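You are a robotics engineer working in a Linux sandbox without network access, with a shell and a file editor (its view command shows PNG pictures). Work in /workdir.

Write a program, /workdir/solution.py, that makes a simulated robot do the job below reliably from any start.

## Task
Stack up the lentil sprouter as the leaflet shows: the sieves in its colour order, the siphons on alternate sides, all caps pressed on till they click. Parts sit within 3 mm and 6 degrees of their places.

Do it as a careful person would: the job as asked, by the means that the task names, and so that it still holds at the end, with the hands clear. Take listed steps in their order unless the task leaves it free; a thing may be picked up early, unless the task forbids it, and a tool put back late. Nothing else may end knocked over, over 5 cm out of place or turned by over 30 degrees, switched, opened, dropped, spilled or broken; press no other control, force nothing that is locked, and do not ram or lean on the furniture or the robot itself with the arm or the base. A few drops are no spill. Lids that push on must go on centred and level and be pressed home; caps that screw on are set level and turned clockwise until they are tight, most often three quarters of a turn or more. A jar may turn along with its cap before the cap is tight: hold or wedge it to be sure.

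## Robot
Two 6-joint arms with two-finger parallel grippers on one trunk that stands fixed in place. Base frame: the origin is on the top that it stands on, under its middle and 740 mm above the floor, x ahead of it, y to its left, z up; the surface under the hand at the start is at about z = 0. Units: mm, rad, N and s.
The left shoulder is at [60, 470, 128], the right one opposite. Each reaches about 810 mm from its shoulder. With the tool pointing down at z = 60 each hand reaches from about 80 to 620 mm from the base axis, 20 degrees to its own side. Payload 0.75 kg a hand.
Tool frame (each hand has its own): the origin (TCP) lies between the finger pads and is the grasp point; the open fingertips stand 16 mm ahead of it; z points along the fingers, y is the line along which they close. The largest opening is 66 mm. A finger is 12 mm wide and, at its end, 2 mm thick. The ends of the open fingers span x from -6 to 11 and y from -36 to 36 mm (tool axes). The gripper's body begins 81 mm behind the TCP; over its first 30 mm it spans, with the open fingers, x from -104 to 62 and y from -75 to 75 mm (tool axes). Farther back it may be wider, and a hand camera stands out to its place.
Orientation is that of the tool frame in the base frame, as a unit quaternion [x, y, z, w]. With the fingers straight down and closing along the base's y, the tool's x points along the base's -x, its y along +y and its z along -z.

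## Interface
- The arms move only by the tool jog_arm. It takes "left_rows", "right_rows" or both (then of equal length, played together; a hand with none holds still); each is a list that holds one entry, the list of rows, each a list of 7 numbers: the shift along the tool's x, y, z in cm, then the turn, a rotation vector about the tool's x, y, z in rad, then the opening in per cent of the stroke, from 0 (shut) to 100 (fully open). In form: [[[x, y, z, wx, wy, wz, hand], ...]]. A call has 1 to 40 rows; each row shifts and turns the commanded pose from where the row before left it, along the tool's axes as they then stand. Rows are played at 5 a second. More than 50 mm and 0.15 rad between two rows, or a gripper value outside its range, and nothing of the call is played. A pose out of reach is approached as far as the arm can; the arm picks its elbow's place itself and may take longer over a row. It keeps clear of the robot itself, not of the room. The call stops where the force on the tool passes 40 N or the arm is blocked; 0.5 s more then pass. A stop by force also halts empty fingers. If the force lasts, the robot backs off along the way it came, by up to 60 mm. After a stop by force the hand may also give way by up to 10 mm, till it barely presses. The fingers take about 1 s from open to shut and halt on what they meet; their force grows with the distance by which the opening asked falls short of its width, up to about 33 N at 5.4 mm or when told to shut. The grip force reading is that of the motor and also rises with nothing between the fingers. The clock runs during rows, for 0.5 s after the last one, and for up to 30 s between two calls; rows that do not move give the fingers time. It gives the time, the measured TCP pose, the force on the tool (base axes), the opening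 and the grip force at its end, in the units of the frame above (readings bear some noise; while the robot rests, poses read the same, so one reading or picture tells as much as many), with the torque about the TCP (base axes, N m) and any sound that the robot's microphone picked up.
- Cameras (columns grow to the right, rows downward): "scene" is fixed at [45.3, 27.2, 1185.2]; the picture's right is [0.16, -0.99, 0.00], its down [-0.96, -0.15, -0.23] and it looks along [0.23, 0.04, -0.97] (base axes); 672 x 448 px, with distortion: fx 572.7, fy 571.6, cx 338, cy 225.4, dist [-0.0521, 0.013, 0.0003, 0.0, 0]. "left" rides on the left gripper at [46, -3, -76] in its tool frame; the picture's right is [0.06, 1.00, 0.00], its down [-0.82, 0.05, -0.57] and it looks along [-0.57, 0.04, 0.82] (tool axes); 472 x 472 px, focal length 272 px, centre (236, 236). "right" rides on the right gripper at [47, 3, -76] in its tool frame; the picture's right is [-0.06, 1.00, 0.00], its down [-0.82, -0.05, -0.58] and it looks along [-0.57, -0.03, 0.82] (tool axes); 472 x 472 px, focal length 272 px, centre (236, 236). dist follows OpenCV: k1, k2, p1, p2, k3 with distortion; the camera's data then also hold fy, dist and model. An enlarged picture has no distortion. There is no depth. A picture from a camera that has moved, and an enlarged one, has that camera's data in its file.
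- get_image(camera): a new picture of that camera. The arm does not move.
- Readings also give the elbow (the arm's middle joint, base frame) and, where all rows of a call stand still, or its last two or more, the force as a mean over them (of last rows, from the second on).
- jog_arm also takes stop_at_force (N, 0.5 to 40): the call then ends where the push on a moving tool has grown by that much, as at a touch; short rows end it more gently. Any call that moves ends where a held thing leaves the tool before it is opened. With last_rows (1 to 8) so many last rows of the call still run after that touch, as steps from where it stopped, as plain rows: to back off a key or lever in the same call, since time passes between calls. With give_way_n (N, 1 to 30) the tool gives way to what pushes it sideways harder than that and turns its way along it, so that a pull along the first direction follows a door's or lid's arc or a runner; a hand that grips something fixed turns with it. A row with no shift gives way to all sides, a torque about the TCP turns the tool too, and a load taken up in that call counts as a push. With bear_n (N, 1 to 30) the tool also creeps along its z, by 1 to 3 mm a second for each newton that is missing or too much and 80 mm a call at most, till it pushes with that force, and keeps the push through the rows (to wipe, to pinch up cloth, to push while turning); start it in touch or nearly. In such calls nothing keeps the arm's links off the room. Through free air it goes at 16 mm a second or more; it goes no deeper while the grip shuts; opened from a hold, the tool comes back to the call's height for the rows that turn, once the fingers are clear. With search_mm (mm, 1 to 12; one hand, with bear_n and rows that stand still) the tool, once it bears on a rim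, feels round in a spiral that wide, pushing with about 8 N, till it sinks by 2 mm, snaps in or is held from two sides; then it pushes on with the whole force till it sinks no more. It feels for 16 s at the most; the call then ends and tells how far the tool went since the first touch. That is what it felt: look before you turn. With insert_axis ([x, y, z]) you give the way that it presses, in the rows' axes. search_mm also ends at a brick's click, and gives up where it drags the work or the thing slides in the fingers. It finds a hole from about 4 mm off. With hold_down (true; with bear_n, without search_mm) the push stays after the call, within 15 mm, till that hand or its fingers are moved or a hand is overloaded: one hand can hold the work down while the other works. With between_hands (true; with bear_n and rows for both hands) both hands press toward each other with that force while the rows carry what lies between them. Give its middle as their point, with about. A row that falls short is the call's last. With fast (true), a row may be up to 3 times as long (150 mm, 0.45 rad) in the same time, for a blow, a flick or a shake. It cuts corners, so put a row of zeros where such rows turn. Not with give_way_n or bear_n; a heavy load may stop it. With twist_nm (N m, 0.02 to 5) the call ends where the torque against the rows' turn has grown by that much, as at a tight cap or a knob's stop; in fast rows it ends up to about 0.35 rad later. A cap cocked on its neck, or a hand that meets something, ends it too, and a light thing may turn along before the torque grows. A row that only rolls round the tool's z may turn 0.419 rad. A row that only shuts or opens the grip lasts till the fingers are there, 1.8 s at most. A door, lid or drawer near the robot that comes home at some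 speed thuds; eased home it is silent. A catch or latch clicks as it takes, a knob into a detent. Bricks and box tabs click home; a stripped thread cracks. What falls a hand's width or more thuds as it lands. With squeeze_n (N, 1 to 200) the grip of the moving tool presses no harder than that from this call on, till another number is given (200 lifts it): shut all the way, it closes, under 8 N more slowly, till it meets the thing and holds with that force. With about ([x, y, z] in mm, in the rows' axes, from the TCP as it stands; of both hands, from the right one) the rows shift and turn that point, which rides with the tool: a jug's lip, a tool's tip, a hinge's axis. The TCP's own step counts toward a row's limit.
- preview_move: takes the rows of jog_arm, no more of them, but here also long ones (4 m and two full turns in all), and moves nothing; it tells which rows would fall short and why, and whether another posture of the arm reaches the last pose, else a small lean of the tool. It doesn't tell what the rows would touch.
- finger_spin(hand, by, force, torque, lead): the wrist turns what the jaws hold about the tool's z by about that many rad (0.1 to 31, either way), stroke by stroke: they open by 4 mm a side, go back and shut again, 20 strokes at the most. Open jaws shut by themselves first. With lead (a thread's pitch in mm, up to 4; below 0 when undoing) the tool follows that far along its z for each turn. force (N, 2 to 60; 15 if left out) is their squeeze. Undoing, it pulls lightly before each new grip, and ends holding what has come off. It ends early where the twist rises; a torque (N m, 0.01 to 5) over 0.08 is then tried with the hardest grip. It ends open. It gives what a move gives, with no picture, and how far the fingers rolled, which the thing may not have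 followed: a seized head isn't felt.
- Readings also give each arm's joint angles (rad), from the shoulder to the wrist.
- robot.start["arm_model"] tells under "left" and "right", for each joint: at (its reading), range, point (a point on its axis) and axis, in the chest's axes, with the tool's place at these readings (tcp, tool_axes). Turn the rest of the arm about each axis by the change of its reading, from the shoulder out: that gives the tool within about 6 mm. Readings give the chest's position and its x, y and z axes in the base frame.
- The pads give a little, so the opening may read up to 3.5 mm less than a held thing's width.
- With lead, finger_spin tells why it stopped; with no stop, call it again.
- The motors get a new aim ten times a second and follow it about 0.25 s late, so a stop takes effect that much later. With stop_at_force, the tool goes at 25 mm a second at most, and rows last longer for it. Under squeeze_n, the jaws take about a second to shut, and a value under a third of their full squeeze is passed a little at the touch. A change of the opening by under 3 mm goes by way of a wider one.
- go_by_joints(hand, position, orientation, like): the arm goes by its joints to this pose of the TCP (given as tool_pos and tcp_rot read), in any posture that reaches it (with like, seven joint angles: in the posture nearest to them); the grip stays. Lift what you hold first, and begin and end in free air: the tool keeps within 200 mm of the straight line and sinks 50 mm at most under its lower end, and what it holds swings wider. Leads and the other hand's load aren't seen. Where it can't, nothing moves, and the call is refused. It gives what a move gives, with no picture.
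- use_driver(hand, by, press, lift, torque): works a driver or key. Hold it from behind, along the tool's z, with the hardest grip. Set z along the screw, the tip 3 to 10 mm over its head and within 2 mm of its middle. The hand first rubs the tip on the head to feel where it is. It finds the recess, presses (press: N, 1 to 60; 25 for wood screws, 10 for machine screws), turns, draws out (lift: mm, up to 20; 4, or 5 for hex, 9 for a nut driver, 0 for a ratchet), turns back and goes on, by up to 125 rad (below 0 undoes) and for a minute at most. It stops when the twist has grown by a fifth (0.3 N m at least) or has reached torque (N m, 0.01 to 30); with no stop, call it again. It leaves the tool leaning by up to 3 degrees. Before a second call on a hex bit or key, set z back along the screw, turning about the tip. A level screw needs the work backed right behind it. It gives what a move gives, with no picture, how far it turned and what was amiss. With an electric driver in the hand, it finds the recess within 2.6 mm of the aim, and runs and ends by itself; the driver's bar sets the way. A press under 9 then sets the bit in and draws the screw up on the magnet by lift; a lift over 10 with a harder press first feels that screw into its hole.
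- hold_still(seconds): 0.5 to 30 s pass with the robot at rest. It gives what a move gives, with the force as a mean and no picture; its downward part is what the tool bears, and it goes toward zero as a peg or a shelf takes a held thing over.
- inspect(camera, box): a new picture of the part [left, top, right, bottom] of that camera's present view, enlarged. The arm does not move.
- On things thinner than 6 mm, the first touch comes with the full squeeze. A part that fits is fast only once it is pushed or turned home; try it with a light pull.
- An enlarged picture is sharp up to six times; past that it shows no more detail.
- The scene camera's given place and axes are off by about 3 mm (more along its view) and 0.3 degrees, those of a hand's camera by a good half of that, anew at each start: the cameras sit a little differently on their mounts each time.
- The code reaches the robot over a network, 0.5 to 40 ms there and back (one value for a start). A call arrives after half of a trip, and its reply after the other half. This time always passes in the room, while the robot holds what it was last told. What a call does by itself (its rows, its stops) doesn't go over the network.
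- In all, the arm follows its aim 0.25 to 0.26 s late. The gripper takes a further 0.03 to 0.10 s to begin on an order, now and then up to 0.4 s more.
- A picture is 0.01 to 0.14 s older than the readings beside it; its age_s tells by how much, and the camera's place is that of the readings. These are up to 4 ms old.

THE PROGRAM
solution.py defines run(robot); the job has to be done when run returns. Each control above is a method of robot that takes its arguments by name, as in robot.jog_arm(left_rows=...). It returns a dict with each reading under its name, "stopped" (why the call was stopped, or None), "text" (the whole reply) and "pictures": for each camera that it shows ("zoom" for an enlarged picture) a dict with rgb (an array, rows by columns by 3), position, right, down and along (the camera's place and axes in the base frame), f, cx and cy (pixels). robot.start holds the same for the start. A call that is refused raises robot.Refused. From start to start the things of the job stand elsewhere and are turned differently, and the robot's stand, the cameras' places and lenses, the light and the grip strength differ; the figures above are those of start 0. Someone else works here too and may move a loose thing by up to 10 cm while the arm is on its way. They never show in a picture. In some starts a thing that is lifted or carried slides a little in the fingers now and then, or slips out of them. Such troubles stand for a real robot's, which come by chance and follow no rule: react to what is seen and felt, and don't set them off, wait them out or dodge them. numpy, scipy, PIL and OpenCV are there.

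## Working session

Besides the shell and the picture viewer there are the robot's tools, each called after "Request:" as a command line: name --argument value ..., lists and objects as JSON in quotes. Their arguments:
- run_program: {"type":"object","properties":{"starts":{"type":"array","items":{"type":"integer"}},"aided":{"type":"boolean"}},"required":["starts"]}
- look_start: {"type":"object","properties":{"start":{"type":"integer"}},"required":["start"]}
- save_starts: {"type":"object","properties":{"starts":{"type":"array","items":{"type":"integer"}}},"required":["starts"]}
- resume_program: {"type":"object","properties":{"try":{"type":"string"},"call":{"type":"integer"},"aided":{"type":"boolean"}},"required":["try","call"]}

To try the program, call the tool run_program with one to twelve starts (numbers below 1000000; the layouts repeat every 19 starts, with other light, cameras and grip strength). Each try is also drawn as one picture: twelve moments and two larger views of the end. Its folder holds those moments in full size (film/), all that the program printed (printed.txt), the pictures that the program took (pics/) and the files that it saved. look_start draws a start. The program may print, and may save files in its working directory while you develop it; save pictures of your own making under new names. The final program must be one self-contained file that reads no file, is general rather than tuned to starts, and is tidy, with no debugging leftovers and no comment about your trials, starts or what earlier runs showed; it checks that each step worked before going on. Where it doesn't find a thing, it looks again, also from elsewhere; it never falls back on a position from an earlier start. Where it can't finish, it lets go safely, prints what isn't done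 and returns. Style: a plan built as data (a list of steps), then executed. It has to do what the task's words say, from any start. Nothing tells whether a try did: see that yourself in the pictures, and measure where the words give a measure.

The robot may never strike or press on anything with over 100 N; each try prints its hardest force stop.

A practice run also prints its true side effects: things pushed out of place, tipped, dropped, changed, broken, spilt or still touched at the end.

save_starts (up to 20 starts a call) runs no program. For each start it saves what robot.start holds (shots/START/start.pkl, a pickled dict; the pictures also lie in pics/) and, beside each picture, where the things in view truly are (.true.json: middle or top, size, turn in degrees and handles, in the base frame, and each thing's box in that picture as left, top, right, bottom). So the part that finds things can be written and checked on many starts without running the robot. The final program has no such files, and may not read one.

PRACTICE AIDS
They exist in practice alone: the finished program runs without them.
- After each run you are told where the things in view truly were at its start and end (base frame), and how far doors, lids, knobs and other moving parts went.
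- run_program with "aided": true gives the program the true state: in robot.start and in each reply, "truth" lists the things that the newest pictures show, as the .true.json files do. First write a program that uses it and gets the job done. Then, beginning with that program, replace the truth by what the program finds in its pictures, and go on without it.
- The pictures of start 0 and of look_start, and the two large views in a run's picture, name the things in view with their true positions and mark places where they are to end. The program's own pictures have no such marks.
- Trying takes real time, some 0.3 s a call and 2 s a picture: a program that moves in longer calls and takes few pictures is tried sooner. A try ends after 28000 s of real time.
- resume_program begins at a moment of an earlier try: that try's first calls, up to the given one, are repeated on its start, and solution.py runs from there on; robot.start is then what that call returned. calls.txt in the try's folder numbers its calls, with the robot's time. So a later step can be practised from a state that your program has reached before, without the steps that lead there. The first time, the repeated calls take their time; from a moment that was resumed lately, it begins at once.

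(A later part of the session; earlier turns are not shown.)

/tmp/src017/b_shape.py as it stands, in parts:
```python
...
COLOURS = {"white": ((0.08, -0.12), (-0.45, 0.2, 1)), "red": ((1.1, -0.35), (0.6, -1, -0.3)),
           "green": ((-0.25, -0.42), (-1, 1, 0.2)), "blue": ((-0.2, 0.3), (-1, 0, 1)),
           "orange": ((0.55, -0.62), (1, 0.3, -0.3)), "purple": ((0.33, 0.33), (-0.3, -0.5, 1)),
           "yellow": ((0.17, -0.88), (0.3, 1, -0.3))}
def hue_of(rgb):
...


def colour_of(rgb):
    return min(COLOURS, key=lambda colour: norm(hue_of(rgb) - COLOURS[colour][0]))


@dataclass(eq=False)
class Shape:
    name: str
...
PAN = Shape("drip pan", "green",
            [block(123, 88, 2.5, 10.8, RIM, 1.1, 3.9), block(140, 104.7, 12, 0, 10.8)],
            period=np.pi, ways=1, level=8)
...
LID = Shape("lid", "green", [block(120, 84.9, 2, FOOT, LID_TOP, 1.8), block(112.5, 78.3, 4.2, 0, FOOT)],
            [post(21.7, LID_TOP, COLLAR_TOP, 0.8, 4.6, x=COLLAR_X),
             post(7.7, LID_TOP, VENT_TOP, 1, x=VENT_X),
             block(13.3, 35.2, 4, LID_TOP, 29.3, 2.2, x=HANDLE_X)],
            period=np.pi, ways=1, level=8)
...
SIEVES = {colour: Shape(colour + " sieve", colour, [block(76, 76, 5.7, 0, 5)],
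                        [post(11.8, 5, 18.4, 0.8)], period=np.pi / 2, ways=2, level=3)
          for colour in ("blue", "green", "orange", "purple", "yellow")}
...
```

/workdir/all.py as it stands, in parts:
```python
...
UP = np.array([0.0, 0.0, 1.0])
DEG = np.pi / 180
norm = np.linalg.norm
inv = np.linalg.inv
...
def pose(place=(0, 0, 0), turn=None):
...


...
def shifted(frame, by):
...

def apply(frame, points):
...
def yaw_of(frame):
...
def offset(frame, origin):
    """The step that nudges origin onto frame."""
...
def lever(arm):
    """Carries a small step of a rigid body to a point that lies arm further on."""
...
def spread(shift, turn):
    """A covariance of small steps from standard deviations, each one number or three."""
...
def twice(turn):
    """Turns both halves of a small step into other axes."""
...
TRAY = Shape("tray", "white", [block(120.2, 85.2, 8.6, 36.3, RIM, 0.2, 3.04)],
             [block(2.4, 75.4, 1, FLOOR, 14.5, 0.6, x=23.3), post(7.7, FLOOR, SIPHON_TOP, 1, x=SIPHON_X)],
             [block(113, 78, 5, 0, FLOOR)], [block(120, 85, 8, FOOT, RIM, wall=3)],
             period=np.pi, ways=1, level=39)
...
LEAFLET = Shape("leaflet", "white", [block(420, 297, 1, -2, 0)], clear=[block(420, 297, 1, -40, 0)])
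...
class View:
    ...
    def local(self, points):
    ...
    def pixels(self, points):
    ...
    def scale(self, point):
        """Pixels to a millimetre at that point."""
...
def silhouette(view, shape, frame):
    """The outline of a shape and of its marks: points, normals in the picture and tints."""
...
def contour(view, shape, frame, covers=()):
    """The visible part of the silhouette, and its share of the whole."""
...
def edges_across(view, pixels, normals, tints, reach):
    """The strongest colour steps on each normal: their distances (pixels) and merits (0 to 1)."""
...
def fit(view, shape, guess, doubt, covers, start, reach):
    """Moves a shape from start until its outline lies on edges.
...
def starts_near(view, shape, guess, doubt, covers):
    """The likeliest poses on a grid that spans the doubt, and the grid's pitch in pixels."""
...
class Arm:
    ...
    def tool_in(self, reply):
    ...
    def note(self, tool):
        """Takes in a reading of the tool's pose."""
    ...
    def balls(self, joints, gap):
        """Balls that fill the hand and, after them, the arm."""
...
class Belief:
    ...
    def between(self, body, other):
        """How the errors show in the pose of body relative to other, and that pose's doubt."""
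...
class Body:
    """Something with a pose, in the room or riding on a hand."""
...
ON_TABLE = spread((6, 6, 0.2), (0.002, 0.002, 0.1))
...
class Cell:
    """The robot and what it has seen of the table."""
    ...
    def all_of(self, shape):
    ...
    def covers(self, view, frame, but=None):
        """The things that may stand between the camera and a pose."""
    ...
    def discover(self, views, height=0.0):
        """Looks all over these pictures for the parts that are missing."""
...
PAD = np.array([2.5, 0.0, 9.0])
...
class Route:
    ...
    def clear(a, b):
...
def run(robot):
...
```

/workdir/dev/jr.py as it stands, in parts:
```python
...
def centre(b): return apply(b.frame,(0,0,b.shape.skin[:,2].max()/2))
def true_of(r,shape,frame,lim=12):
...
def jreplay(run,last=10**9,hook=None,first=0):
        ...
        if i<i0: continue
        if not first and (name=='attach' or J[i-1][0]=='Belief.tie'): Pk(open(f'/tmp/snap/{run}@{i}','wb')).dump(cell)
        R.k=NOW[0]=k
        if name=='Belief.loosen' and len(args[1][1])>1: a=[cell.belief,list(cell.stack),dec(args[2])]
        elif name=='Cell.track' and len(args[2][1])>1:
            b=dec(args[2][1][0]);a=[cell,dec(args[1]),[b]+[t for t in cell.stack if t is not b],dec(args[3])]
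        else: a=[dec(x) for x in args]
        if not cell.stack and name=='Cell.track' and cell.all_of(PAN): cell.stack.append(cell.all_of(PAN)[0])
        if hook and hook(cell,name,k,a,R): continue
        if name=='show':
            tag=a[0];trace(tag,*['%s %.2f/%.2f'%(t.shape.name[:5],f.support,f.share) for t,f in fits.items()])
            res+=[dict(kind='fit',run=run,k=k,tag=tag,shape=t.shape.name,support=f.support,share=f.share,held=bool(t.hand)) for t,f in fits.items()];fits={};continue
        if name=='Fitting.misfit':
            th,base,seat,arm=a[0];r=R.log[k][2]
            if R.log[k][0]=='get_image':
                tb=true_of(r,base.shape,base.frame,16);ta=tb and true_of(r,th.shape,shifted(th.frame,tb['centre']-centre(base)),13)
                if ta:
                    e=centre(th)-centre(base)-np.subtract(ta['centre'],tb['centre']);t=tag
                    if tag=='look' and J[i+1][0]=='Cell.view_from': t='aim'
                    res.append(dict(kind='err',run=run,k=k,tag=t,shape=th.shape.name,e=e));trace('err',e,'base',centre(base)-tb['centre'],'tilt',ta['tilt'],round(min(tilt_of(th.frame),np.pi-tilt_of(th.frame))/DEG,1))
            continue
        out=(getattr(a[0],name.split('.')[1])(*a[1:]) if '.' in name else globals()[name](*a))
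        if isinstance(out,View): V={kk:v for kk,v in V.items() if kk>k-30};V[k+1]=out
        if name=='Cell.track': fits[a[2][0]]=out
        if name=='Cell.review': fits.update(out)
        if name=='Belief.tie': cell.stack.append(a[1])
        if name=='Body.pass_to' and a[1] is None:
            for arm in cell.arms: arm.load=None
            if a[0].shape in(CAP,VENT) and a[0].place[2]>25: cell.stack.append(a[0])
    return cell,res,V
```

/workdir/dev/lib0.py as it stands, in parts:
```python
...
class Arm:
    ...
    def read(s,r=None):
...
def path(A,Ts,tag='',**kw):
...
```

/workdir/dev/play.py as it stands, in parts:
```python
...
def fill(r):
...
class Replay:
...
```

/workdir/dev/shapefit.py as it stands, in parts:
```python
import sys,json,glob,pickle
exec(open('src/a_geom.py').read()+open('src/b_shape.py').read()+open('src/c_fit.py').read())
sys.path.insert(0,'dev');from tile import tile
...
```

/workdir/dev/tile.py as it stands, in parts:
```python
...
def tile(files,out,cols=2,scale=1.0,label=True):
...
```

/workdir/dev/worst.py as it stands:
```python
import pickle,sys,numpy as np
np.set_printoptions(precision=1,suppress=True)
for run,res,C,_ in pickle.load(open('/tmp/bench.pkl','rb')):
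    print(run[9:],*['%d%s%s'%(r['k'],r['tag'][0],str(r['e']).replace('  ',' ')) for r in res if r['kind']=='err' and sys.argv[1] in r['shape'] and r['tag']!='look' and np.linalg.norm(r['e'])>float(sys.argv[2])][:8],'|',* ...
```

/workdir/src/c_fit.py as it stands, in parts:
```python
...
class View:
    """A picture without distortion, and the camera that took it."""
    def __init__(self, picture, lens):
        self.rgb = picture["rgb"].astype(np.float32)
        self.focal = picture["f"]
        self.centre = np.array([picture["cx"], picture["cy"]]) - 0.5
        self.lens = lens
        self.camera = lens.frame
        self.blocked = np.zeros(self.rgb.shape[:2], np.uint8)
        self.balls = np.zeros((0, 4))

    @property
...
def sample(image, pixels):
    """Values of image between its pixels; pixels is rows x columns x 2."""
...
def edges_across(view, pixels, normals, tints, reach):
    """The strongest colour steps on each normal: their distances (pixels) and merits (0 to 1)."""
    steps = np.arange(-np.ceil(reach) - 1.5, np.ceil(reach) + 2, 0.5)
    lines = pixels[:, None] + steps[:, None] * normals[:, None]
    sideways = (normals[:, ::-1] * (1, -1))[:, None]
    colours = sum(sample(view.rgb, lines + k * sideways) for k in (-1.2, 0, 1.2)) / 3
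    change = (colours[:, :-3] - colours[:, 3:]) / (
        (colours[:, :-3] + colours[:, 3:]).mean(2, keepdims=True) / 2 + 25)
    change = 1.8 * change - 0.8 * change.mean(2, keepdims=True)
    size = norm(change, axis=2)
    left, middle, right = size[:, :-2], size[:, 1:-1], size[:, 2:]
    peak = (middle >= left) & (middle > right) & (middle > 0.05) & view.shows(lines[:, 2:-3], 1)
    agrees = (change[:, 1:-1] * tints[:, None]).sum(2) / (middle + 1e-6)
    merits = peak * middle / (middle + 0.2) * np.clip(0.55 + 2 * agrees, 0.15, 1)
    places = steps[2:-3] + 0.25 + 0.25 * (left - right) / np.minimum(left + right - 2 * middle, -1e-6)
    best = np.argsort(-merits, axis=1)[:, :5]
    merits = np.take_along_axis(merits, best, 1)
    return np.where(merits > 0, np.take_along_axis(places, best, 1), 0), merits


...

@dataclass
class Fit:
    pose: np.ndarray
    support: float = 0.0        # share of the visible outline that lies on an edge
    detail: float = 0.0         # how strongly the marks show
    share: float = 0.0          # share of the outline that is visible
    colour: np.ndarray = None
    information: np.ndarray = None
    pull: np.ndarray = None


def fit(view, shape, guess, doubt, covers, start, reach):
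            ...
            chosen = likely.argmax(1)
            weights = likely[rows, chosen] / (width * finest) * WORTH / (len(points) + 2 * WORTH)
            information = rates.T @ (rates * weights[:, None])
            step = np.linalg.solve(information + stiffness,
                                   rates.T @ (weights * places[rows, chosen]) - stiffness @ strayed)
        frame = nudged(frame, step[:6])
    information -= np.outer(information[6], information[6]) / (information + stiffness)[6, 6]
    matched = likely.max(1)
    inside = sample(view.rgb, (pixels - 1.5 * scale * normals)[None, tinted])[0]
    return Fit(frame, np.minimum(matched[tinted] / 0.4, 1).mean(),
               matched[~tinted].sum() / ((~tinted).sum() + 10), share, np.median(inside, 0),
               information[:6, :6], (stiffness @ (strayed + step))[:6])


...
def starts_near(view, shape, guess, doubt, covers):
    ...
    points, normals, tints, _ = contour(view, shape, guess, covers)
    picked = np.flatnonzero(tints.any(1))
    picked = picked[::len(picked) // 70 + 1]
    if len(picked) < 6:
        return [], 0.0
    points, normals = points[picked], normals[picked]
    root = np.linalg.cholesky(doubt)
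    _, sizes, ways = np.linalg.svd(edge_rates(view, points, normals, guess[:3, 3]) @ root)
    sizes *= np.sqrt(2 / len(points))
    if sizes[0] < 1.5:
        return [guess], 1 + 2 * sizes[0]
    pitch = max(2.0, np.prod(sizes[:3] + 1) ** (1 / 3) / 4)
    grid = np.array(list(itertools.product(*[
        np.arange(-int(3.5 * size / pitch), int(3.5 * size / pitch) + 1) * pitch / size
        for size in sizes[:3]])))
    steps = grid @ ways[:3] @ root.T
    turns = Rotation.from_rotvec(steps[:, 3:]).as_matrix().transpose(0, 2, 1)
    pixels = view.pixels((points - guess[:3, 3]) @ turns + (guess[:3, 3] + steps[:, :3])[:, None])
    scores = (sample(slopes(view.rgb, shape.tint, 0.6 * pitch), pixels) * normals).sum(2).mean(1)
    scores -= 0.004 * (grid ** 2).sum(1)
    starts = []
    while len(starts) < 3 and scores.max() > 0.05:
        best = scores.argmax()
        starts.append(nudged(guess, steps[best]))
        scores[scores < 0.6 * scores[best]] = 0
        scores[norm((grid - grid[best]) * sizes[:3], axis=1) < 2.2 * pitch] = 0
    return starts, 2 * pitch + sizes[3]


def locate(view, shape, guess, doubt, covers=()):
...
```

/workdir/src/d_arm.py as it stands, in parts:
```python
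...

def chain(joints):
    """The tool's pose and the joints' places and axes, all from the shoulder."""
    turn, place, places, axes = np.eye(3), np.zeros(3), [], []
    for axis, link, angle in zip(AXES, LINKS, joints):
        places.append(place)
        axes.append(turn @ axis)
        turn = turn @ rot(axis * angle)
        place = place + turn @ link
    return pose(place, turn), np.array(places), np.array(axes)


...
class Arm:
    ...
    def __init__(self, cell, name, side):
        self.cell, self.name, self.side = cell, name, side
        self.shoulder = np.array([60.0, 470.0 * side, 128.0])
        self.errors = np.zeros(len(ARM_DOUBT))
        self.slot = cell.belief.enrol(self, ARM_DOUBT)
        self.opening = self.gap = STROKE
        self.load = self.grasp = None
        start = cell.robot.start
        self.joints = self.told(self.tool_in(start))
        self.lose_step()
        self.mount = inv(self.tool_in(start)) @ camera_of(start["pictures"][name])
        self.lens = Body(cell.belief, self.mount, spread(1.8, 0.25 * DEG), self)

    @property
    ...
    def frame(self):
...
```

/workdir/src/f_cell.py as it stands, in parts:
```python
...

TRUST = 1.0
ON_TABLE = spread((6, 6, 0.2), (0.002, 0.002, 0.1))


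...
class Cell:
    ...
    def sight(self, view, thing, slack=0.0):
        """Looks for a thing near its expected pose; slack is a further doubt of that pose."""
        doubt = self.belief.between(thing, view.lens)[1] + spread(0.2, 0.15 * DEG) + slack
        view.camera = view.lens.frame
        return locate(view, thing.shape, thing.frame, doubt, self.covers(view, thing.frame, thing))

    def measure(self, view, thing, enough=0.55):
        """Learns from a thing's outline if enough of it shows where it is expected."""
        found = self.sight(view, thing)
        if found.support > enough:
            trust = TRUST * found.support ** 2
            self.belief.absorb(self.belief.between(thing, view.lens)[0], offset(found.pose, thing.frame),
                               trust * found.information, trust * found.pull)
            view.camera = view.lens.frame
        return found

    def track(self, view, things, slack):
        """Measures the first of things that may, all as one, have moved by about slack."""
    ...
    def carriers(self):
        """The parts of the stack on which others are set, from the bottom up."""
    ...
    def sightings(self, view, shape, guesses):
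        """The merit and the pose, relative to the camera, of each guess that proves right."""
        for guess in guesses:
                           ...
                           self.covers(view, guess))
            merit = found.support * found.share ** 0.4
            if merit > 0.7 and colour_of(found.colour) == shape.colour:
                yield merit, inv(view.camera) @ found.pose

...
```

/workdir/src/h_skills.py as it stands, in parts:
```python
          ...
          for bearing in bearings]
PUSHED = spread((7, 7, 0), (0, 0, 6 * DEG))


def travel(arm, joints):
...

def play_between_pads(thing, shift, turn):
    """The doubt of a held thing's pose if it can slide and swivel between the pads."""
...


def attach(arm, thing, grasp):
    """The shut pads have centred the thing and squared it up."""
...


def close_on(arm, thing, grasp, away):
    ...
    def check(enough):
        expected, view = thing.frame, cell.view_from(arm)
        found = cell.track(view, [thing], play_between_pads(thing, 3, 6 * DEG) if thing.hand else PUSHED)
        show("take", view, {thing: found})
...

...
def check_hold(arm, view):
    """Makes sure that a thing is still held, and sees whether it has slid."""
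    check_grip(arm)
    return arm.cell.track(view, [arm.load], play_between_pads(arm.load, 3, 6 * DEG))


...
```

```bash
cd /workdir && python3 - <<'E'
import sys;sys.path.insert(0,'dev');from ed import *
sub('src/c_fit.py','''    inside = sample(view.rgb, (pixels - 1.5 * scale * normals)[None, tinted])[0]
    return Fit(frame, np.minimum(matched[tinted] / 0.4, 1).mean(),
               matched[~tinted].sum() / ((~tinted).sum() + 10), share, np.median(inside, 0),
''','''    inside, outside = sample(view.rgb, np.array([pixels + way * scale * normals for way in (-1.5, 3)])[:, tinted])
    colour = np.median(inside, 0)
    return Fit(frame, np.minimum(matched[tinted] / 0.4, 1).mean(),
               matched[~tinted].sum() / ((~tinted).sum() + 10), share, colour,
               np.mean(colour_of(outside) == colour_of(colour)),
''')
sub('src/c_fit.py','''    colour: np.ndarray = None
''','''    colour: np.ndarray = None
    overrun: float = 0.0        # share of the outline beyond which that colour goes on
''')
between('src/b_shape.py','def colour_of','@dataclass','''def colour_of(rgb):
    distances = [norm(hue_of(rgb) - hue, axis=-1) for hue, _ in COLOURS.values()]
    return np.array(list(COLOURS))[np.argmin(distances, axis=0)]


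''')
E
cat > dev/t4.py <<'E'
exec(open('dev/jr.py').read())
import multiprocessing as mp
OUT=[]
def sightings(self, view, shape, guesses):
    for guess in guesses:
        rates = lever(guess[:3, 3] - view.eye) @ view.lens.rates()
        f = locate(view, shape, guess, ON_TABLE / 3 + rates @ self.belief.doubt @ rates.T, self.covers(view, guess))
        merit = f.support * f.share ** 0.4
        if merit > 0.55 and colour_of(f.colour) == shape.colour: OUT.append('%s%s m%.2f s%.2f o%.2f d%.2f'%(shape.name[0],f.pose[:2,3].round().astype(int),merit,f.share,f.overrun,f.detail))
    return []
Cell.sightings=sightings;Cell.missing=lambda s:[PAN,LID,SIEVES['green']]
def one(run):
    OUT.clear();R=Replay(run[5:]);cell=Cell(R)
    for n,kw,r in R.log[1:16]:
        if n=='get_image' and OUT: break
        if n=='inspect':
            v=View(fill(r)['pictures']['zoom'],cell.lens);v.balls=np.vstack([a.balls(a.joints,a.gap) for a in cell.arms]);cell.discover([v])
        elif n!='get_image':
            for a in cell.arms: a.note(a.tool_in(r))
    return run[14:]+' '+'; '.join(sorted(OUT))
for l in mp.Pool(2).map(one,['runs/019_start4','runs/019_start55','runs/019_start47','runs/017_start13','runs/018_start14','runs/017_start6']): print(l)
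E
OMP_NUM_THREADS=1 python3 dev/t4.py | sed 's/  */ /g; s/0\././g'
```

```text
4 d[376 58] m.77 s.64 o.00 d.18; d[384 77] m.84 s.66 o.00 d.26; d[386 79] m.80 s.66 o.00 d.30; d[386 79] m.84 s.66 o.00 d.27; d[388 84] m.77 s.52 o.00 d.28; d[395 101] m.80 s.68 o.00 d.26; d[395 102] m.82 s.68 o.00 d.25; d[396 101] m.81 s.68 o.00 d.28; d[396 103] m.78 s.54 o.00 d.27; g[ 559 -348] m.79 s.80 o.42 d.01; g[ 562 -345] m.79 s.80 o.42 d.01; g[ 562 -345] m.80 s.80 o.42 d.02; g[ 563 -344] m.76 s.81 o.43 d.01; g[447 361] m1.00 s1.00 o.00 d.20; g[447 361] m1.00 s1.00 o.00 d.22; g[447 361] m1.00 s1.00 o.00 d.22; g[447 362] m1.00 s1.00 o.00 d.19; g[454 378] m1.00 s1.00 o.00 d.22; l[ 548 -329] m.73 s.70 o.00 d.19; l[ 549 -329] m.73 s.70 o.00 d.18; l[ 553 -326] m.69 s.70 o.00 d.19; l[ 576 -334] m.57 s.84 o.07 d.08; l[376 77] m.64 s.73 o.47 d.03; l[389 93] m.85 s.90 o.43 d.03; l[390 94] m.87 s.91 o.60 d.03; l[391 91] m.88 s.90 o.48 d.08; l[398 112] m.82 s.69 o.74 d.03; l[398 113] m.83 s.92 o.64 d.05; l[398 113] m.84 s.92 o.63 d.05; l[398 113] m.92 s.92 o.56 d.07
55 d[387 -14] m.86 s1.00 o.00 d.14; d[391 -9] m.92 s.94 o.00 d.22; d[391 -9] m.98 s.95 o.00 d.26; d[392 -8] m.96 s1.00 o.00 d.24; d[392 -8] m.97 s1.00 o.00 d.25; d[397 -2] m.94 s1.00 o.00 d.26; g[ 617 -298] m.56 s.32 o.02 d.00; g[ 617 -299] m.55 s.32 o.02 d.00; g[359 177] m.77 s.53 o.00 d.20; g[359 178] m.97 s1.00 o.00 d.22; g[359 179] m.97 s.94 o.00 d.23; g[359 179] m1.00 s1.00 o.00 d.22; g[359 179] m1.00 s1.00 o.00 d.22; g[359 179] m1.00 s1.00 o.00 d.24; g[398 36] m.61 s1.00 o.61 d.02; l[401 3] m.99 s1.00 o.44 d.01; l[401 4] m.82 s1.00 o.83 d.01; l[401 4] m.99 s1.00 o.45 d.01; l[402 4] m1.00 s1.00 o.48 d.03
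47 d[366 28] m.89 s.94 o.00 d.22; d[366 28] m.98 s.96 o.00 d.26; d[367 30] m.95 s1.00 o.00 d.25; d[372 36] m.88 s.95 o.00 d.23; g[438 229] m.99 s.97 o.00 d.25; g[443 235] m.92 s.82 o.00 d.25; g[443 235] m.98 s1.00 o.00 d.25; g[443 236] m.99 s.98 o.00 d.24; g[443 236] m1.00 s1.00 o.00 d.25; g[583 -6] m.63 s1.00 o.28 d.07; g[585 -40] m.62 s1.00 o.20 d.08; g[591 -36] m.63 s1.00 o.20 d.09; l[370 20] m.68 s.95 o.44 d.05; l[370 20] m.72 s1.00 o.43 d.06; l[370 20] m.73 s.98 o.45 d.06; l[379 43] m.83 s1.00 o.59 d.03; l[379 44] m1.00 s1.00 o.59 d.03; l[380 43] m.72 s1.00 o.70 d.02; l[446 210] m.64 s.82 o.00 d.17
13 d[403 11] m.81 s.76 o.00 d.19; d[403 13] m.84 s1.00 o.00 d.22; g[474 300] m.99 s1.00 o.00 d.24; g[474 301] m.99 s1.00 o.00 d.26; l[392 11] m.64 s1.00 o.47 d.14; l[403 37] m.61 s1.00 o.48 d.05; l[404 38] m.65 s1.00 o.48 d.10; l[428 65] m.74 s1.00 o.53 d.16; l[429 66] m.82 s1.00 o.53 d.11; l[440 91] m.81 s1.00 o.54 d.07
14 d[390 -1] m1.00 s1.00 o.00 d.26; d[394 -5] m1.00 s1.00 o.00 d.26; g[ 642 -296] m.73 s1.00 o.51 d.06; g[602 -72] m.63 s1.00 o.19 d.06; l[ 619 -304] m.88 s.86 o.00 d.14; l[395 1] m.68 s1.00 o.40 d.14; l[395 1] m.73 s1.00 o.43 d.15; l[403 -13] m.90 s1.00 o.30 d.04; l[413 -24] m.79 s1.00 o.37 d.06; l[414 -24] m.94 s1.00 o.52 d.09
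6 d[398 75] m.89 s.78 o.00 d.31; d[399 76] m.99 s1.00 o.00 d.27; d[399 76] m1.00 s1.00 o.00 d.29; d[400 78] m.99 s1.00 o.00 d.27; d[410 90] m.97 s1.00 o.00 d.31; d[415 92] m.66 s.36 o.00 d.24; d[423 104] m.60 s1.00 o.19 d.12; d[423 104] m.61 s1.00 o.19 d.12; g[415 130] m.64 s.45 o.37 d.07; g[429 82] m.58 s1.00 o.71 d.06; g[441 96] m.57 s1.00 o.72 d.06; g[507 476] m.99 s1.00 o.00 d.30; g[512 486] m.99 s1.00 o.00 d.30; g[512 486] m1.00 s1.00 o.00 d.26; g[512 486] m1.00 s1.00 o.00 d.29; g[596 81] m.62 s1.00 o.37 d.13; l[392 104] m.57 s.45 o.02 d.04; l[397 74] m.74 s1.00 o.45 d.08; l[405 85] m.93 s1.00 o.57 d.02; l[405 85] m.94 s.94 o.65 d.02; l[406 85] m.99 s1.00 o.56 d.05; l[415 104] m.74 s.97 o.71 d.05; l[416 100] m.82 s.94 o.68 d.03; l[416 100] m.95 s1.00 o.61 d.03; l[416 104] m.72 s1.00 o.61 d.06; l[418 101] m.98 s1.00 o.61 d.06; l[418 108] m.74 s.94 o.69 d.04
```

```bash
cd /workdir && python3 - <<'E'
import sys;sys.path.insert(0,'dev');from ed import *
sub('src/f_cell.py','''            if merit > 0.7 and colour_of(found.colour) == shape.colour:
''','''            part_of_another = shape.colour == "green" and found.overrun > 0.15
            if merit > 0.7 and colour_of(found.colour) == shape.colour and not part_of_another:
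''')
sub('src/d_arm.py','''        self.lens = Body(cell.belief, self.mount, spread(1.8, 0.25 * DEG), self)
''','''        self.lens = Body(cell.belief, self.mount, twice(self.mount) @ LENS_DOUBT @ twice(self.mount).T, self)
''')
sub('src/d_arm.py','''

def chain(joints):''','''LENS_DOUBT = spread((1.5, 1.5, 3), 0.25 * DEG)


def chain(joints):''')
E
cat > dev/slip.py <<'E'
ST={}
def hook(cell,name,k,a,R):
    if name!='Cell.call' and name!='Cell.view_from': return
    r=R.log[k][2]
    for t in cell.things:
        if t.shape is LEAFLET: continue
        u=true_of(r,t.shape,t.frame,25)
        key=(id(cell),id(t))
        if not t.hand: ST.pop(key,None);continue
        if u:
            loc=apply(inv(t.hand.frame),u['centre'])
            if key in ST and ST[key][1] is t.hand and norm(loc-ST[key][0])>3.5: print(R.log[0][2]['pictures']['left']['file'][14:17],k,t.shape.name,'tool',(loc-ST[key][0]).round(1),'world',(t.hand.frame[:3,:3]@(loc-ST[key][0])).round(1),u['tilt'],'n',ST[key][2])
            ST[key]=loc,t.hand,ST.get(key,[0,0,0])[2]+1
E
time python3 dev/bench.py '019*' "exec(open('dev/slip.py').read())"
```

```text
39 rms 0.75 [ 3.2   1.39 -4.4 ] [-1.6  -0.    1.91] mo:sieve 2
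4 rms 1.00 [ 1.62  0.39 -4.24] [ 0.22 -1.42 -0.39] LO:tray 2 fo:tray 3 mo:tray 2 LO:p pan 1 mo:p pan 1 mo:sieve 6 fo:n cap 7
40 rms 1.23 [-0.51 -0.37 -0.27] [-0.37  0.85  0.15] fo:tray 1 mo:sieve 8 mo:tray 2
41 rms 0.94 [-0.67 -0.28 -1.63] [-2.37 -0.3   1.78] mo:sieve 7 mo:n cap 1 mo:tray 2
45 rms 0.92 [0.23 1.31 1.28] [ 1.3   0.22 -1.89] mo:sieve 3 mo:tray 3
46 rms 0.84 [-0.17 -2.03 -0.84] [ 2.12  0.21 -1.4 ] mo:tray 2 mo:sieve 2
47 rms 1.75 [-1.98  0.46  0.49] [-2.31 -0.4   2.05] mo:sieve 9 mo:n cap 1 fo:sieve 1 mo:tray 5 LO:tray 1
48 rms 0.91 [-0.9   1.13 -0.49] [ 0.05  0.2  -1.35] mo:sieve 3 fo:tray 1 mo:tray 1
55 rms 1.05 [-0.31  0.83 -1.03] [-0.11 -0.14  0.47] fo:sieve 1 mo:sieve 6 mo:tray 2
tray    | aim 45 xy 2.08/12.3 z -0.31 0.64/3.0 | touch 47 xy 2.73/12.5 z -0.21 0.65/3.2 | end 43 xy 1.14/3.5 z -0.13 0.70/2.7
sieve   | aim 62 xy 0.99/3.5 z +0.97 0.82/5.3 | touch 137 xy 1.29/4.5 z +1.37 1.64/9.5 | end 43 xy 1.56/4.6 z +1.01 1.23/5.7
siphon  | aim 26 xy 0.85/1.6 z -0.05 0.58/1.1 | touch 28 xy 1.04/2.3 z +0.15 0.59/1.2
lid     | aim 8 xy 0.71/1.0 z +0.34 0.34/0.8 | touch 8 xy 0.85/1.5 z +0.44 0.41/1.0 | end 8 xy 0.98/1.6 z +0.30 0.28/0.9
funnel  | aim 23 xy 0.84/1.6 z -0.70 0.41/1.8 | touch 38 xy 0.85/1.8 z -0.79 0.26/1.2 | end 8 xy 1.17/1.8 z -0.42 0.26/0.9
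tray    take 0/76/91 lookH 19/53/78 touchH 29/48/81 end 43/74/86 base 85/88/94 look 56/70/82
drip    base 0/17/90 look 0/0/73
sieve   take 0/97/100 ownH 16/66/96 lookH 33/64/91 touchH 18/57/87 end 66/72/98
siphon  take 90/94/99 ownH 85/95/100 lookH 66/79/89 touchH 60/70/92
lid     take 95/97/100 ownH 92/97/100 lookH 83/86/93 touchH 87/89/91 end 95/96/98 base 95/97/99 look 85/94/99
funnel  take 92/93/100 ownH 68/76/99 takeH 70/76/85 lookH 0/48/61 touchH 46/57/84 end 53/66/77
vent    take 94/99/100 ownH 89/94/99 lookH 40/56/90 touchH 85/89/92
real	6m28.642s
user	11m26.674s
sys	0m4.669s
```

```bash
cd /workdir && sed -i "s/ST\[key\]\[2\])$/ST[key][2],flush=True)/" dev/slip.py && cat > dev/t1.py <<'E'
exec(open('dev/jr.py').read())
def hook(cell,name,k,a,R):
    VERB[0]=True
    if name in('Cell.call','Cell.view_from'):
        t=cell.all_of(SIEVES['yellow'])[0];u=true_of(R.log[k][2],t.shape,t.frame,25)
        if u and t.hand: print(k,apply(inv(t.hand.frame),u['centre']),apply(inv(t.hand.frame),centre(t)),u['yaw'],round(yaw_of(t.frame)/DEG),t.hand.gap,t.local[2,:3])
jreplay('019_start47',361,hook,352)
E
OMP_NUM_THREADS=1 python3 dev/t1.py
```

```text
351 [ 4.82  3.38 15.02] [ 5.69  0.   14.42] -88.0 90 10.4 [-0.26 -0.1  -0.96]
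352 [ 5.06  3.38 14.03] [ 5.69  0.   14.42] -88.0 90 10.4 [-0.26 -0.1  -0.96]
353 [ 4.52  3.19 15.2 ] [ 5.69  0.   14.42] -88.0 90 10.4 [-0.26 -0.1  -0.96]
[354] base tray 0.90/1.00
354 [ 4.52  3.19 15.2 ] [ 5.69  0.   14.42] -88.0 90 10.4 [-0.26 -0.1  -0.96]
355 [ 5.67  3.55 21.67] [ 5.69  0.   14.42] -68.0 107 10.4 [-0.26 -0.1  -0.96]
[356] own yello 0.25/0.52
356 [ 5.67  3.55 21.67] [ 5.69  0.   14.42] -68.0 107 10.4 [-0.26 -0.1  -0.96]
[357] look tray 0.75/0.71 yello 0.33/0.92
[357] err [0.05 0.33 7.16] base [-4.07 -0.83 -0.18] tilt 0 0.2
357 [ 5.67  3.54 21.68] [ 5.69  0.   14.42] -68.0 107 10.4 [-0.26 -0.1  -0.96]
358 [ 6.2   3.06 21.27] [ 5.69  0.   14.42] -68.0 107 10.4 [-0.26 -0.1  -0.96]
359 [ 5.57  3.22 21.68] [ 5.69  0.   14.42] -68.0 107 10.4 [-0.26 -0.1  -0.96]
[360] moved yellow sieve 0.5141997265820797
[360] look tray 0.69/0.49 yello 0.73/0.90
[360] err [-0.74  0.32  1.74] base [-3.87 -0.48 -0.14] tilt 0 3.7
360 [ 5.42  3.74 21.33] [ 7.5  -0.04 19.07] -68.0 108 10.4 [-0.22 -0.05 -0.97]
[361] extra
361 [ 5.42  3.74 21.33] [ 7.5  -0.04 19.07] -68.0 108 10.4 [-0.22 -0.05 -0.97]
```

```bash
cd /workdir && cat >> dev/jr.py <<'E'
def picture(view,shape,frame,covers=(),k=2,crop=True,size=500,label=''):
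    pts,nr,tints,_=contour(view,shape,frame,covers);px=view.pixels(pts);allpx=view.pixels(silhouette(view,shape,frame)[0]).clip(0,471)
    pl,me=edges_across(view,px,nr,tints,3);w=max(.7,.22*view.scale(frame[:3,3]));m=(me*np.exp(-.5*(pl/w)**2)).max(1)
    c=(allpx.min(0)+allpx.max(0))/2;k=size/(np.ptp(allpx,axis=0).max()+30);M=np.array([[k,0,size/2-k*c[0]],[0,k,size/2-k*c[1]]])
    im=cv2.warpAffine((255*(view.rgb[...,::-1]/255)**.7).astype(np.uint8),M,(size,size),flags=cv2.INTER_CUBIC)
    for u,mm in zip(px,m): cv2.circle(im,tuple(np.round((u*k+M[:,2])*16).astype(int)),20,(0,255,0) if mm>.3 else (255,255,0) if mm>.12 else (255,0,255),-1,cv2.LINE_AA,4)
    cv2.putText(im,label,(3,14),0,.5,(0,255,255));return im
E
cat > dev/t1.py <<'E'
exec(open('dev/jr.py').read())
ims=[]
def hook(cell,name,k,a,R):
    if name=='Cell.track' and k in(356,357) and a[2][0].hand:
        v,t=a[1],a[2][0];v.camera=v.lens.frame;turn=twice(t.hand.frame);doubt=cell.belief.between(t,v.lens)[1]+turn@a[3]@turn.T;cov=cell.covers(v,t.frame,t)
        starts,reach=starts_near(v,t.shape,t.frame,doubt,cov);print(reach)
        for s in starts+[shifted(t.frame,-7*UP)]:
            f=fit(v,t.shape,t.frame,doubt,cov,s,reach);print(offset(s,t.frame)/(1,1,1,DEG,DEG,DEG),offset(f.pose,t.frame)/(1,1,1,DEG,DEG,DEG),f.support)
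        ims.append(picture(v,t.shape,f.pose,cov))
jreplay('019_start47',361,hook,352);tile(ims,'view/a.jpg',3)
E
OMP_NUM_THREADS=1 python3 dev/t1.py
```

```text
6.627693417363803
[-1.04  0.54 -8.92  7.88  7.42  1.52] [-1.46  1.98 -5.15 11.2   8.25  0.5 ] 0.32881876356176976
[-0.92  0.97 -8.13 -0.98 -0.02  0.21] [-0.85  0.39 -6.44 -1.52  0.53  1.85] 0.4845104574165385
[ -1.45   1.09 -10.29   7.17   6.95   1.45] [-1.85  2.43 -6.82  8.78  6.82  0.78] 0.3291443351306813
[ 0.  0. -7.  0.  0.  0.] [-0.82  0.39 -6.47 -1.57  0.49  1.83] 0.48507684177959975
4.879307413122738
[-0.4   0.09 -3.53 -1.47 -1.19  0.04] [ 0.03 -1.04 -3.64  0.9   0.5   0.44] 0.392748414644541
[ 1.31 -2.54 -4.   -5.2  -3.95  0.14] [ 0.12 -1.   -4.68 -2.24 -2.17  0.76] 0.4577718435231107
[ 0.8  -2.35 -6.71  2.08  1.74  0.03] [-0.04 -1.1  -3.75  0.53  0.57  0.21] 0.3863339029132839
[ 0.  0. -7.  0.  0.  0.] [ 0.16 -1.16 -3.69  0.8   0.5   0.24] 0.3822382639411621
```

View /workdir/view/a.jpg

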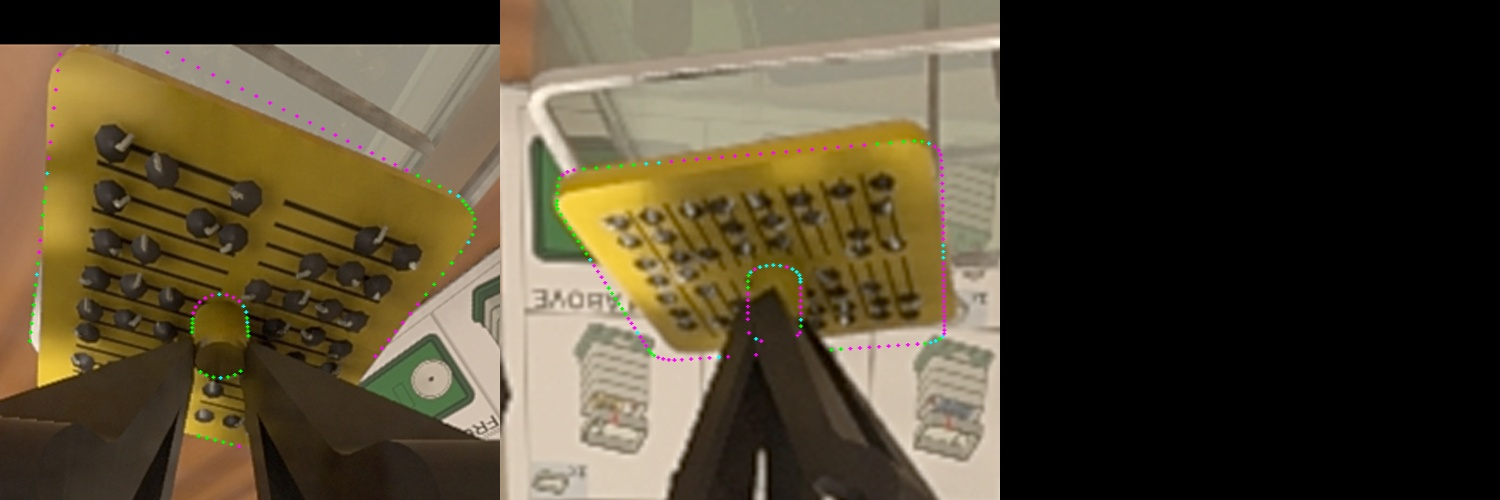

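```bash
cd /workdir && python3 - <<'E'
import sys;sys.path.insert(0,'dev');from ed import *
between('src/h_skills.py','def play_between_pads','def attach','''def play_between_pads(thing, shift, turn, drop=0.0):
    """The doubt of a held thing's pose if it can slide, sink and swivel between the pads."""
    doubt, down = spread((shift, 0.3, shift), (DEG, turn, DEG)), thing.hand.frame[2, :3]
    doubt[:3, :3] += np.outer(down, down) * drop ** 2
    if thing.shape in SIEVES.values():
        doubt[3:, 3:] += np.outer(thing.local[:3, 2], thing.local[:3, 2]) * (turn + DEG) ** 2
    spin = lever(thing.local[:3, 3] - PAD)
    return spin @ doubt @ spin.T


''')
sub('src/h_skills.py','cell.track(view, [thing], play_between_pads(thing, 3, 6 * DEG) if thing.hand else PUSHED)','check_hold(thing.hand, view) if thing.hand else cell.track(view, [thing], PUSHED)')
sub('src/h_skills.py','play_between_pads(arm.load, 3, 6 * DEG))','play_between_pads(arm.load, *SLIP))')
sub('src/h_skills.py','''PUSHED = spread((7, 7, 0), (0, 0, 6 * DEG))
''','''PUSHED = spread((7, 7, 0), (0, 0, 6 * DEG))
SLIP = 1.5, 4 * DEG, 4.0
''')
between('src/c_fit.py','    pitch = max(2.0','    turns = Rot','''    pitch = 2.0
    while np.prod(2 * (counts := (3.5 * sizes / pitch).astype(int)) + 1) > 30000:
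        pitch *= 1.1
    pegs = np.indices(2 * counts + 1).reshape(6, -1).T - counts
    pegs = pegs[norm(pegs * pitch / sizes, axis=1) < 3.8]
    grid = pegs * pitch / sizes
    steps = grid @ ways @ root.T
''')
sub('src/c_fit.py','''        scores[norm((grid - grid[best]) * sizes[:3], axis=1) < 2.2 * pitch] = 0
    return starts, 2 * pitch + sizes[3]''','''        scores[norm(pegs - pegs[best], axis=1) < 2.2] = 0
    return starts, 2 * pitch + 0.5''')
sub('src/c_fit.py','sizes *= np.sqrt(2 / len(points))','sizes = sizes * np.sqrt(2 / len(points)) + 1e-6')
sub('src/c_fit.py','''        self.balls = np.zeros((0, 4))
''','''        self.claimed = np.zeros(self.rgb.shape[:2], np.float32)
        self.balls = np.zeros((0, 4))
''')
sub('src/c_fit.py','''    places = steps[2:-3] + 0.25''','''    merits *= 1 - sample(view.claimed, lines[:, 2:-3])
    places = steps[2:-3] + 0.25''')
sub('src/f_cell.py','''        view.camera = view.lens.frame
        return locate(view, thing.shape, thing.frame, doubt, self.covers(view, thing.frame, thing))
''','''        view.camera = view.lens.frame
        self.claim_rims(view, but=thing)
        return locate(view, thing.shape, thing.frame, doubt, self.covers(view, thing.frame, thing))

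    def claim_rims(self, view, but):
        """Marks the bright rims of the topmost and of a held tray, which other outlines cling to."""
        view.claimed[:] = 0
        for tray in self.all_of(TRAY):
            if tray is not but and (tray.hand or tray in self.carriers()[-1:]):
                points = contour(view, TRAY, tray.frame, self.covers(view, tray.frame, tray) if CLAIM[2] else ())[0]
                for pixel in np.round(view.pixels(points)).astype(int).tolist():
                    cv2.circle(view.claimed, pixel, CLAIM[0], CLAIM[1], -1)
''')
sub('src/f_cell.py','TRUST = 1.0\n','TRUST = 1.0\nCLAIM = 2, 0.7, False\n')
sub('dev/jr.py','''        if hook and hook(''','''        if name=='Cell.track' and a[2][0].hand: a[3]=play_between_pads(a[2][0],*SLIP)
        if name=='Belief.loosen' and a[1][0].hand: a[2]=play_between_pads(a[1][0],0.7,2*DEG)
        if hook and hook(''')
E
time python3 dev/bench.py '019_??'
```

```text
39 rms 0.71 [ 3.21  1.27 -4.35] [-1.61  0.02  1.92] mo:sieve 1
40 rms 0.82 [-0.52 -0.39 -0.27] [-0.39  0.86  0.14] fo:tray 1 mo:sieve 1 mo:tray 2
41 rms 0.77 [-0.73 -0.24 -1.5 ] [-2.37 -0.3   1.81] mo:p pan 1 mo:n cap 1 mo:tray 1
45 rms 0.85 [0.22 1.33 1.27] [ 1.31  0.18 -1.79] mo:tray 2
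46 rms 0.77 [-0.15 -2.03 -0.84] [ 2.13  0.18 -1.42] mo:tray 1 mo:sieve 3
47 rms 1.54 [-1.99  0.32  0.47] [-2.31 -0.4   2.03] mo:n cap 1 mo:tray 6 fo:sieve 1 mo:sieve 3 LO:tray 1
48 rms 0.81 [-0.9   1.07 -0.48] [ 0.02  0.19 -1.34] mo:sieve 1 fo:tray 1 mo:tray 1
55 rms 0.99 [-0.29  0.83 -1.01] [-0.11 -0.2   0.5 ] fo:sieve 1 mo:tray 2 mo:sieve 3
tray    | aim 41 xy 2.21/12.9 z -0.25 0.57/1.9 | touch 43 xy 2.78/12.3 z -0.15 0.65/1.7 | end 39 xy 1.15/3.3 z -0.19 0.60/1.8
sieve   | aim 53 xy 0.78/1.8 z +0.88 0.49/2.1 | touch 116 xy 1.20/4.3 z +0.98 0.92/4.6 | end 41 xy 1.40/4.4 z +0.90 0.90/3.5
siphon  | aim 26 xy 0.89/2.0 z -0.04 0.57/1.1 | touch 28 xy 1.03/2.2 z +0.09 0.57/1.5
lid     | aim 8 xy 0.73/1.0 z +0.31 0.33/0.8 | touch 8 xy 0.88/1.5 z +0.41 0.39/1.0 | end 8 xy 0.95/1.6 z +0.30 0.30/1.0
funnel  | aim 23 xy 0.81/1.6 z -0.70 0.39/1.8 | touch 38 xy 0.85/1.8 z -0.80 0.27/1.2 | end 8 xy 1.18/1.8 z -0.43 0.26/0.9
tray    take 0/80/92 lookH 58/66/77 touchH 63/69/78 end 67/75/83 base 84/88/94 look 57/70/81
drip    base 87/88/91 look 65/71/81
sieve   take 0/97/100 ownH 50/64/93 lookH 37/49/75 touchH 22/47/80 end 51/68/98
siphon  take 90/94/100 ownH 80/88/100 lookH 65/72/83 touchH 35/64/80
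lid     take 96/98/100 ownH 89/94/100 lookH 81/83/91 touchH 77/80/87 end 78/82/91 base 94/97/99 look 85/94/99
funnel  take 92/93/100 ownH 68/76/100 takeH 70/76/85 lookH 37/49/62 touchH 46/58/84 end 53/66/78
vent    take 94/99/100 ownH 89/94/99 lookH 0/56/90 touchH 87/89/92
real	5m41.636s
user	10m37.525s
sys	0m4.884s
```

```bash
cd /workdir && cat > dev/jv.py <<'E'
import os;os.environ['OMP_NUM_THREADS']='1'
exec(open('dev/jr.py').read())
ims=[]
for arg in sys.argv[2:]:
    run,ks=arg.split(':');ks=eval(f'[{ks}]');last=[]
    def hook(cell,name,k,a,R):
        if k in ks and name in('Cell.track','Cell.review') and sys.argv[1].lower() in a[2][0].shape.name and (sys.argv[1].islower() or not a[2][0].hand): last[:]=[a[2][0]]
        if name=='show' and last:
            t=last.pop();v=a[1];v.camera=v.lens.frame;cell.claim_rims(v,t);ims.append(picture(v,t.shape,t.frame,cell.covers(v,t.frame,t),size=380,label=f'{run} {k} {a[0]}'))
    jreplay(run.replace('_','_start'),max(ks),hook,min(ks)-1)
tile(ims,'view/a.jpg',4)
E
python3 dev/worst.py sieve 3.3 0.56 | cut -c1-260
```

```text
39 | 167tH:52 341lH:46 345oH:54 346tH:43
40 | 159lH:48 165tH:41 169oH:50 173lH:45 176lH:54 181tH:46 186tH:55 192lH:47 198tH:50 363oH:53
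41 | 156lH:45 174e:52 195tH:43 200tH:49 364tH:48
45 397t[ 0.9 -4.2 1.3] 400e[ 2. -3.9 1.2] | 204lH:52 209tH:44 376lH:51 381tH:49 384lH:43 387lH:37 392tH:42
46 360t[-1.8 1.1 4.6] | 349lH:43 354oH:52 359oH:54
47 | 150lH:53 161tH:52 166tH:47 169lH:55 172lH:38 177tH:49 259t:0 357lH:50 371tH:40 377lH:46
48 266e[-1.8 -0.7 2.8] | 151lH:46 160tH:54 171lH:51 177tH:43 338lH:53 348tH:22
55 356t[ 0.8 -1.  4.1] 356t[ 0.8 -1.  4.1] 391t[ 0.4 -3.8 4.5] 394e[ 1.2 -0.4 3.5] | 143t:21 175tH:56
```

```bash
cd /workdir && python3 dev/jv.py sieve 019_39:341,345,346 019_40:159,165,169 019_45:387,397,400 019_46:359,360 019_48:266
```

```text
(no output)
```

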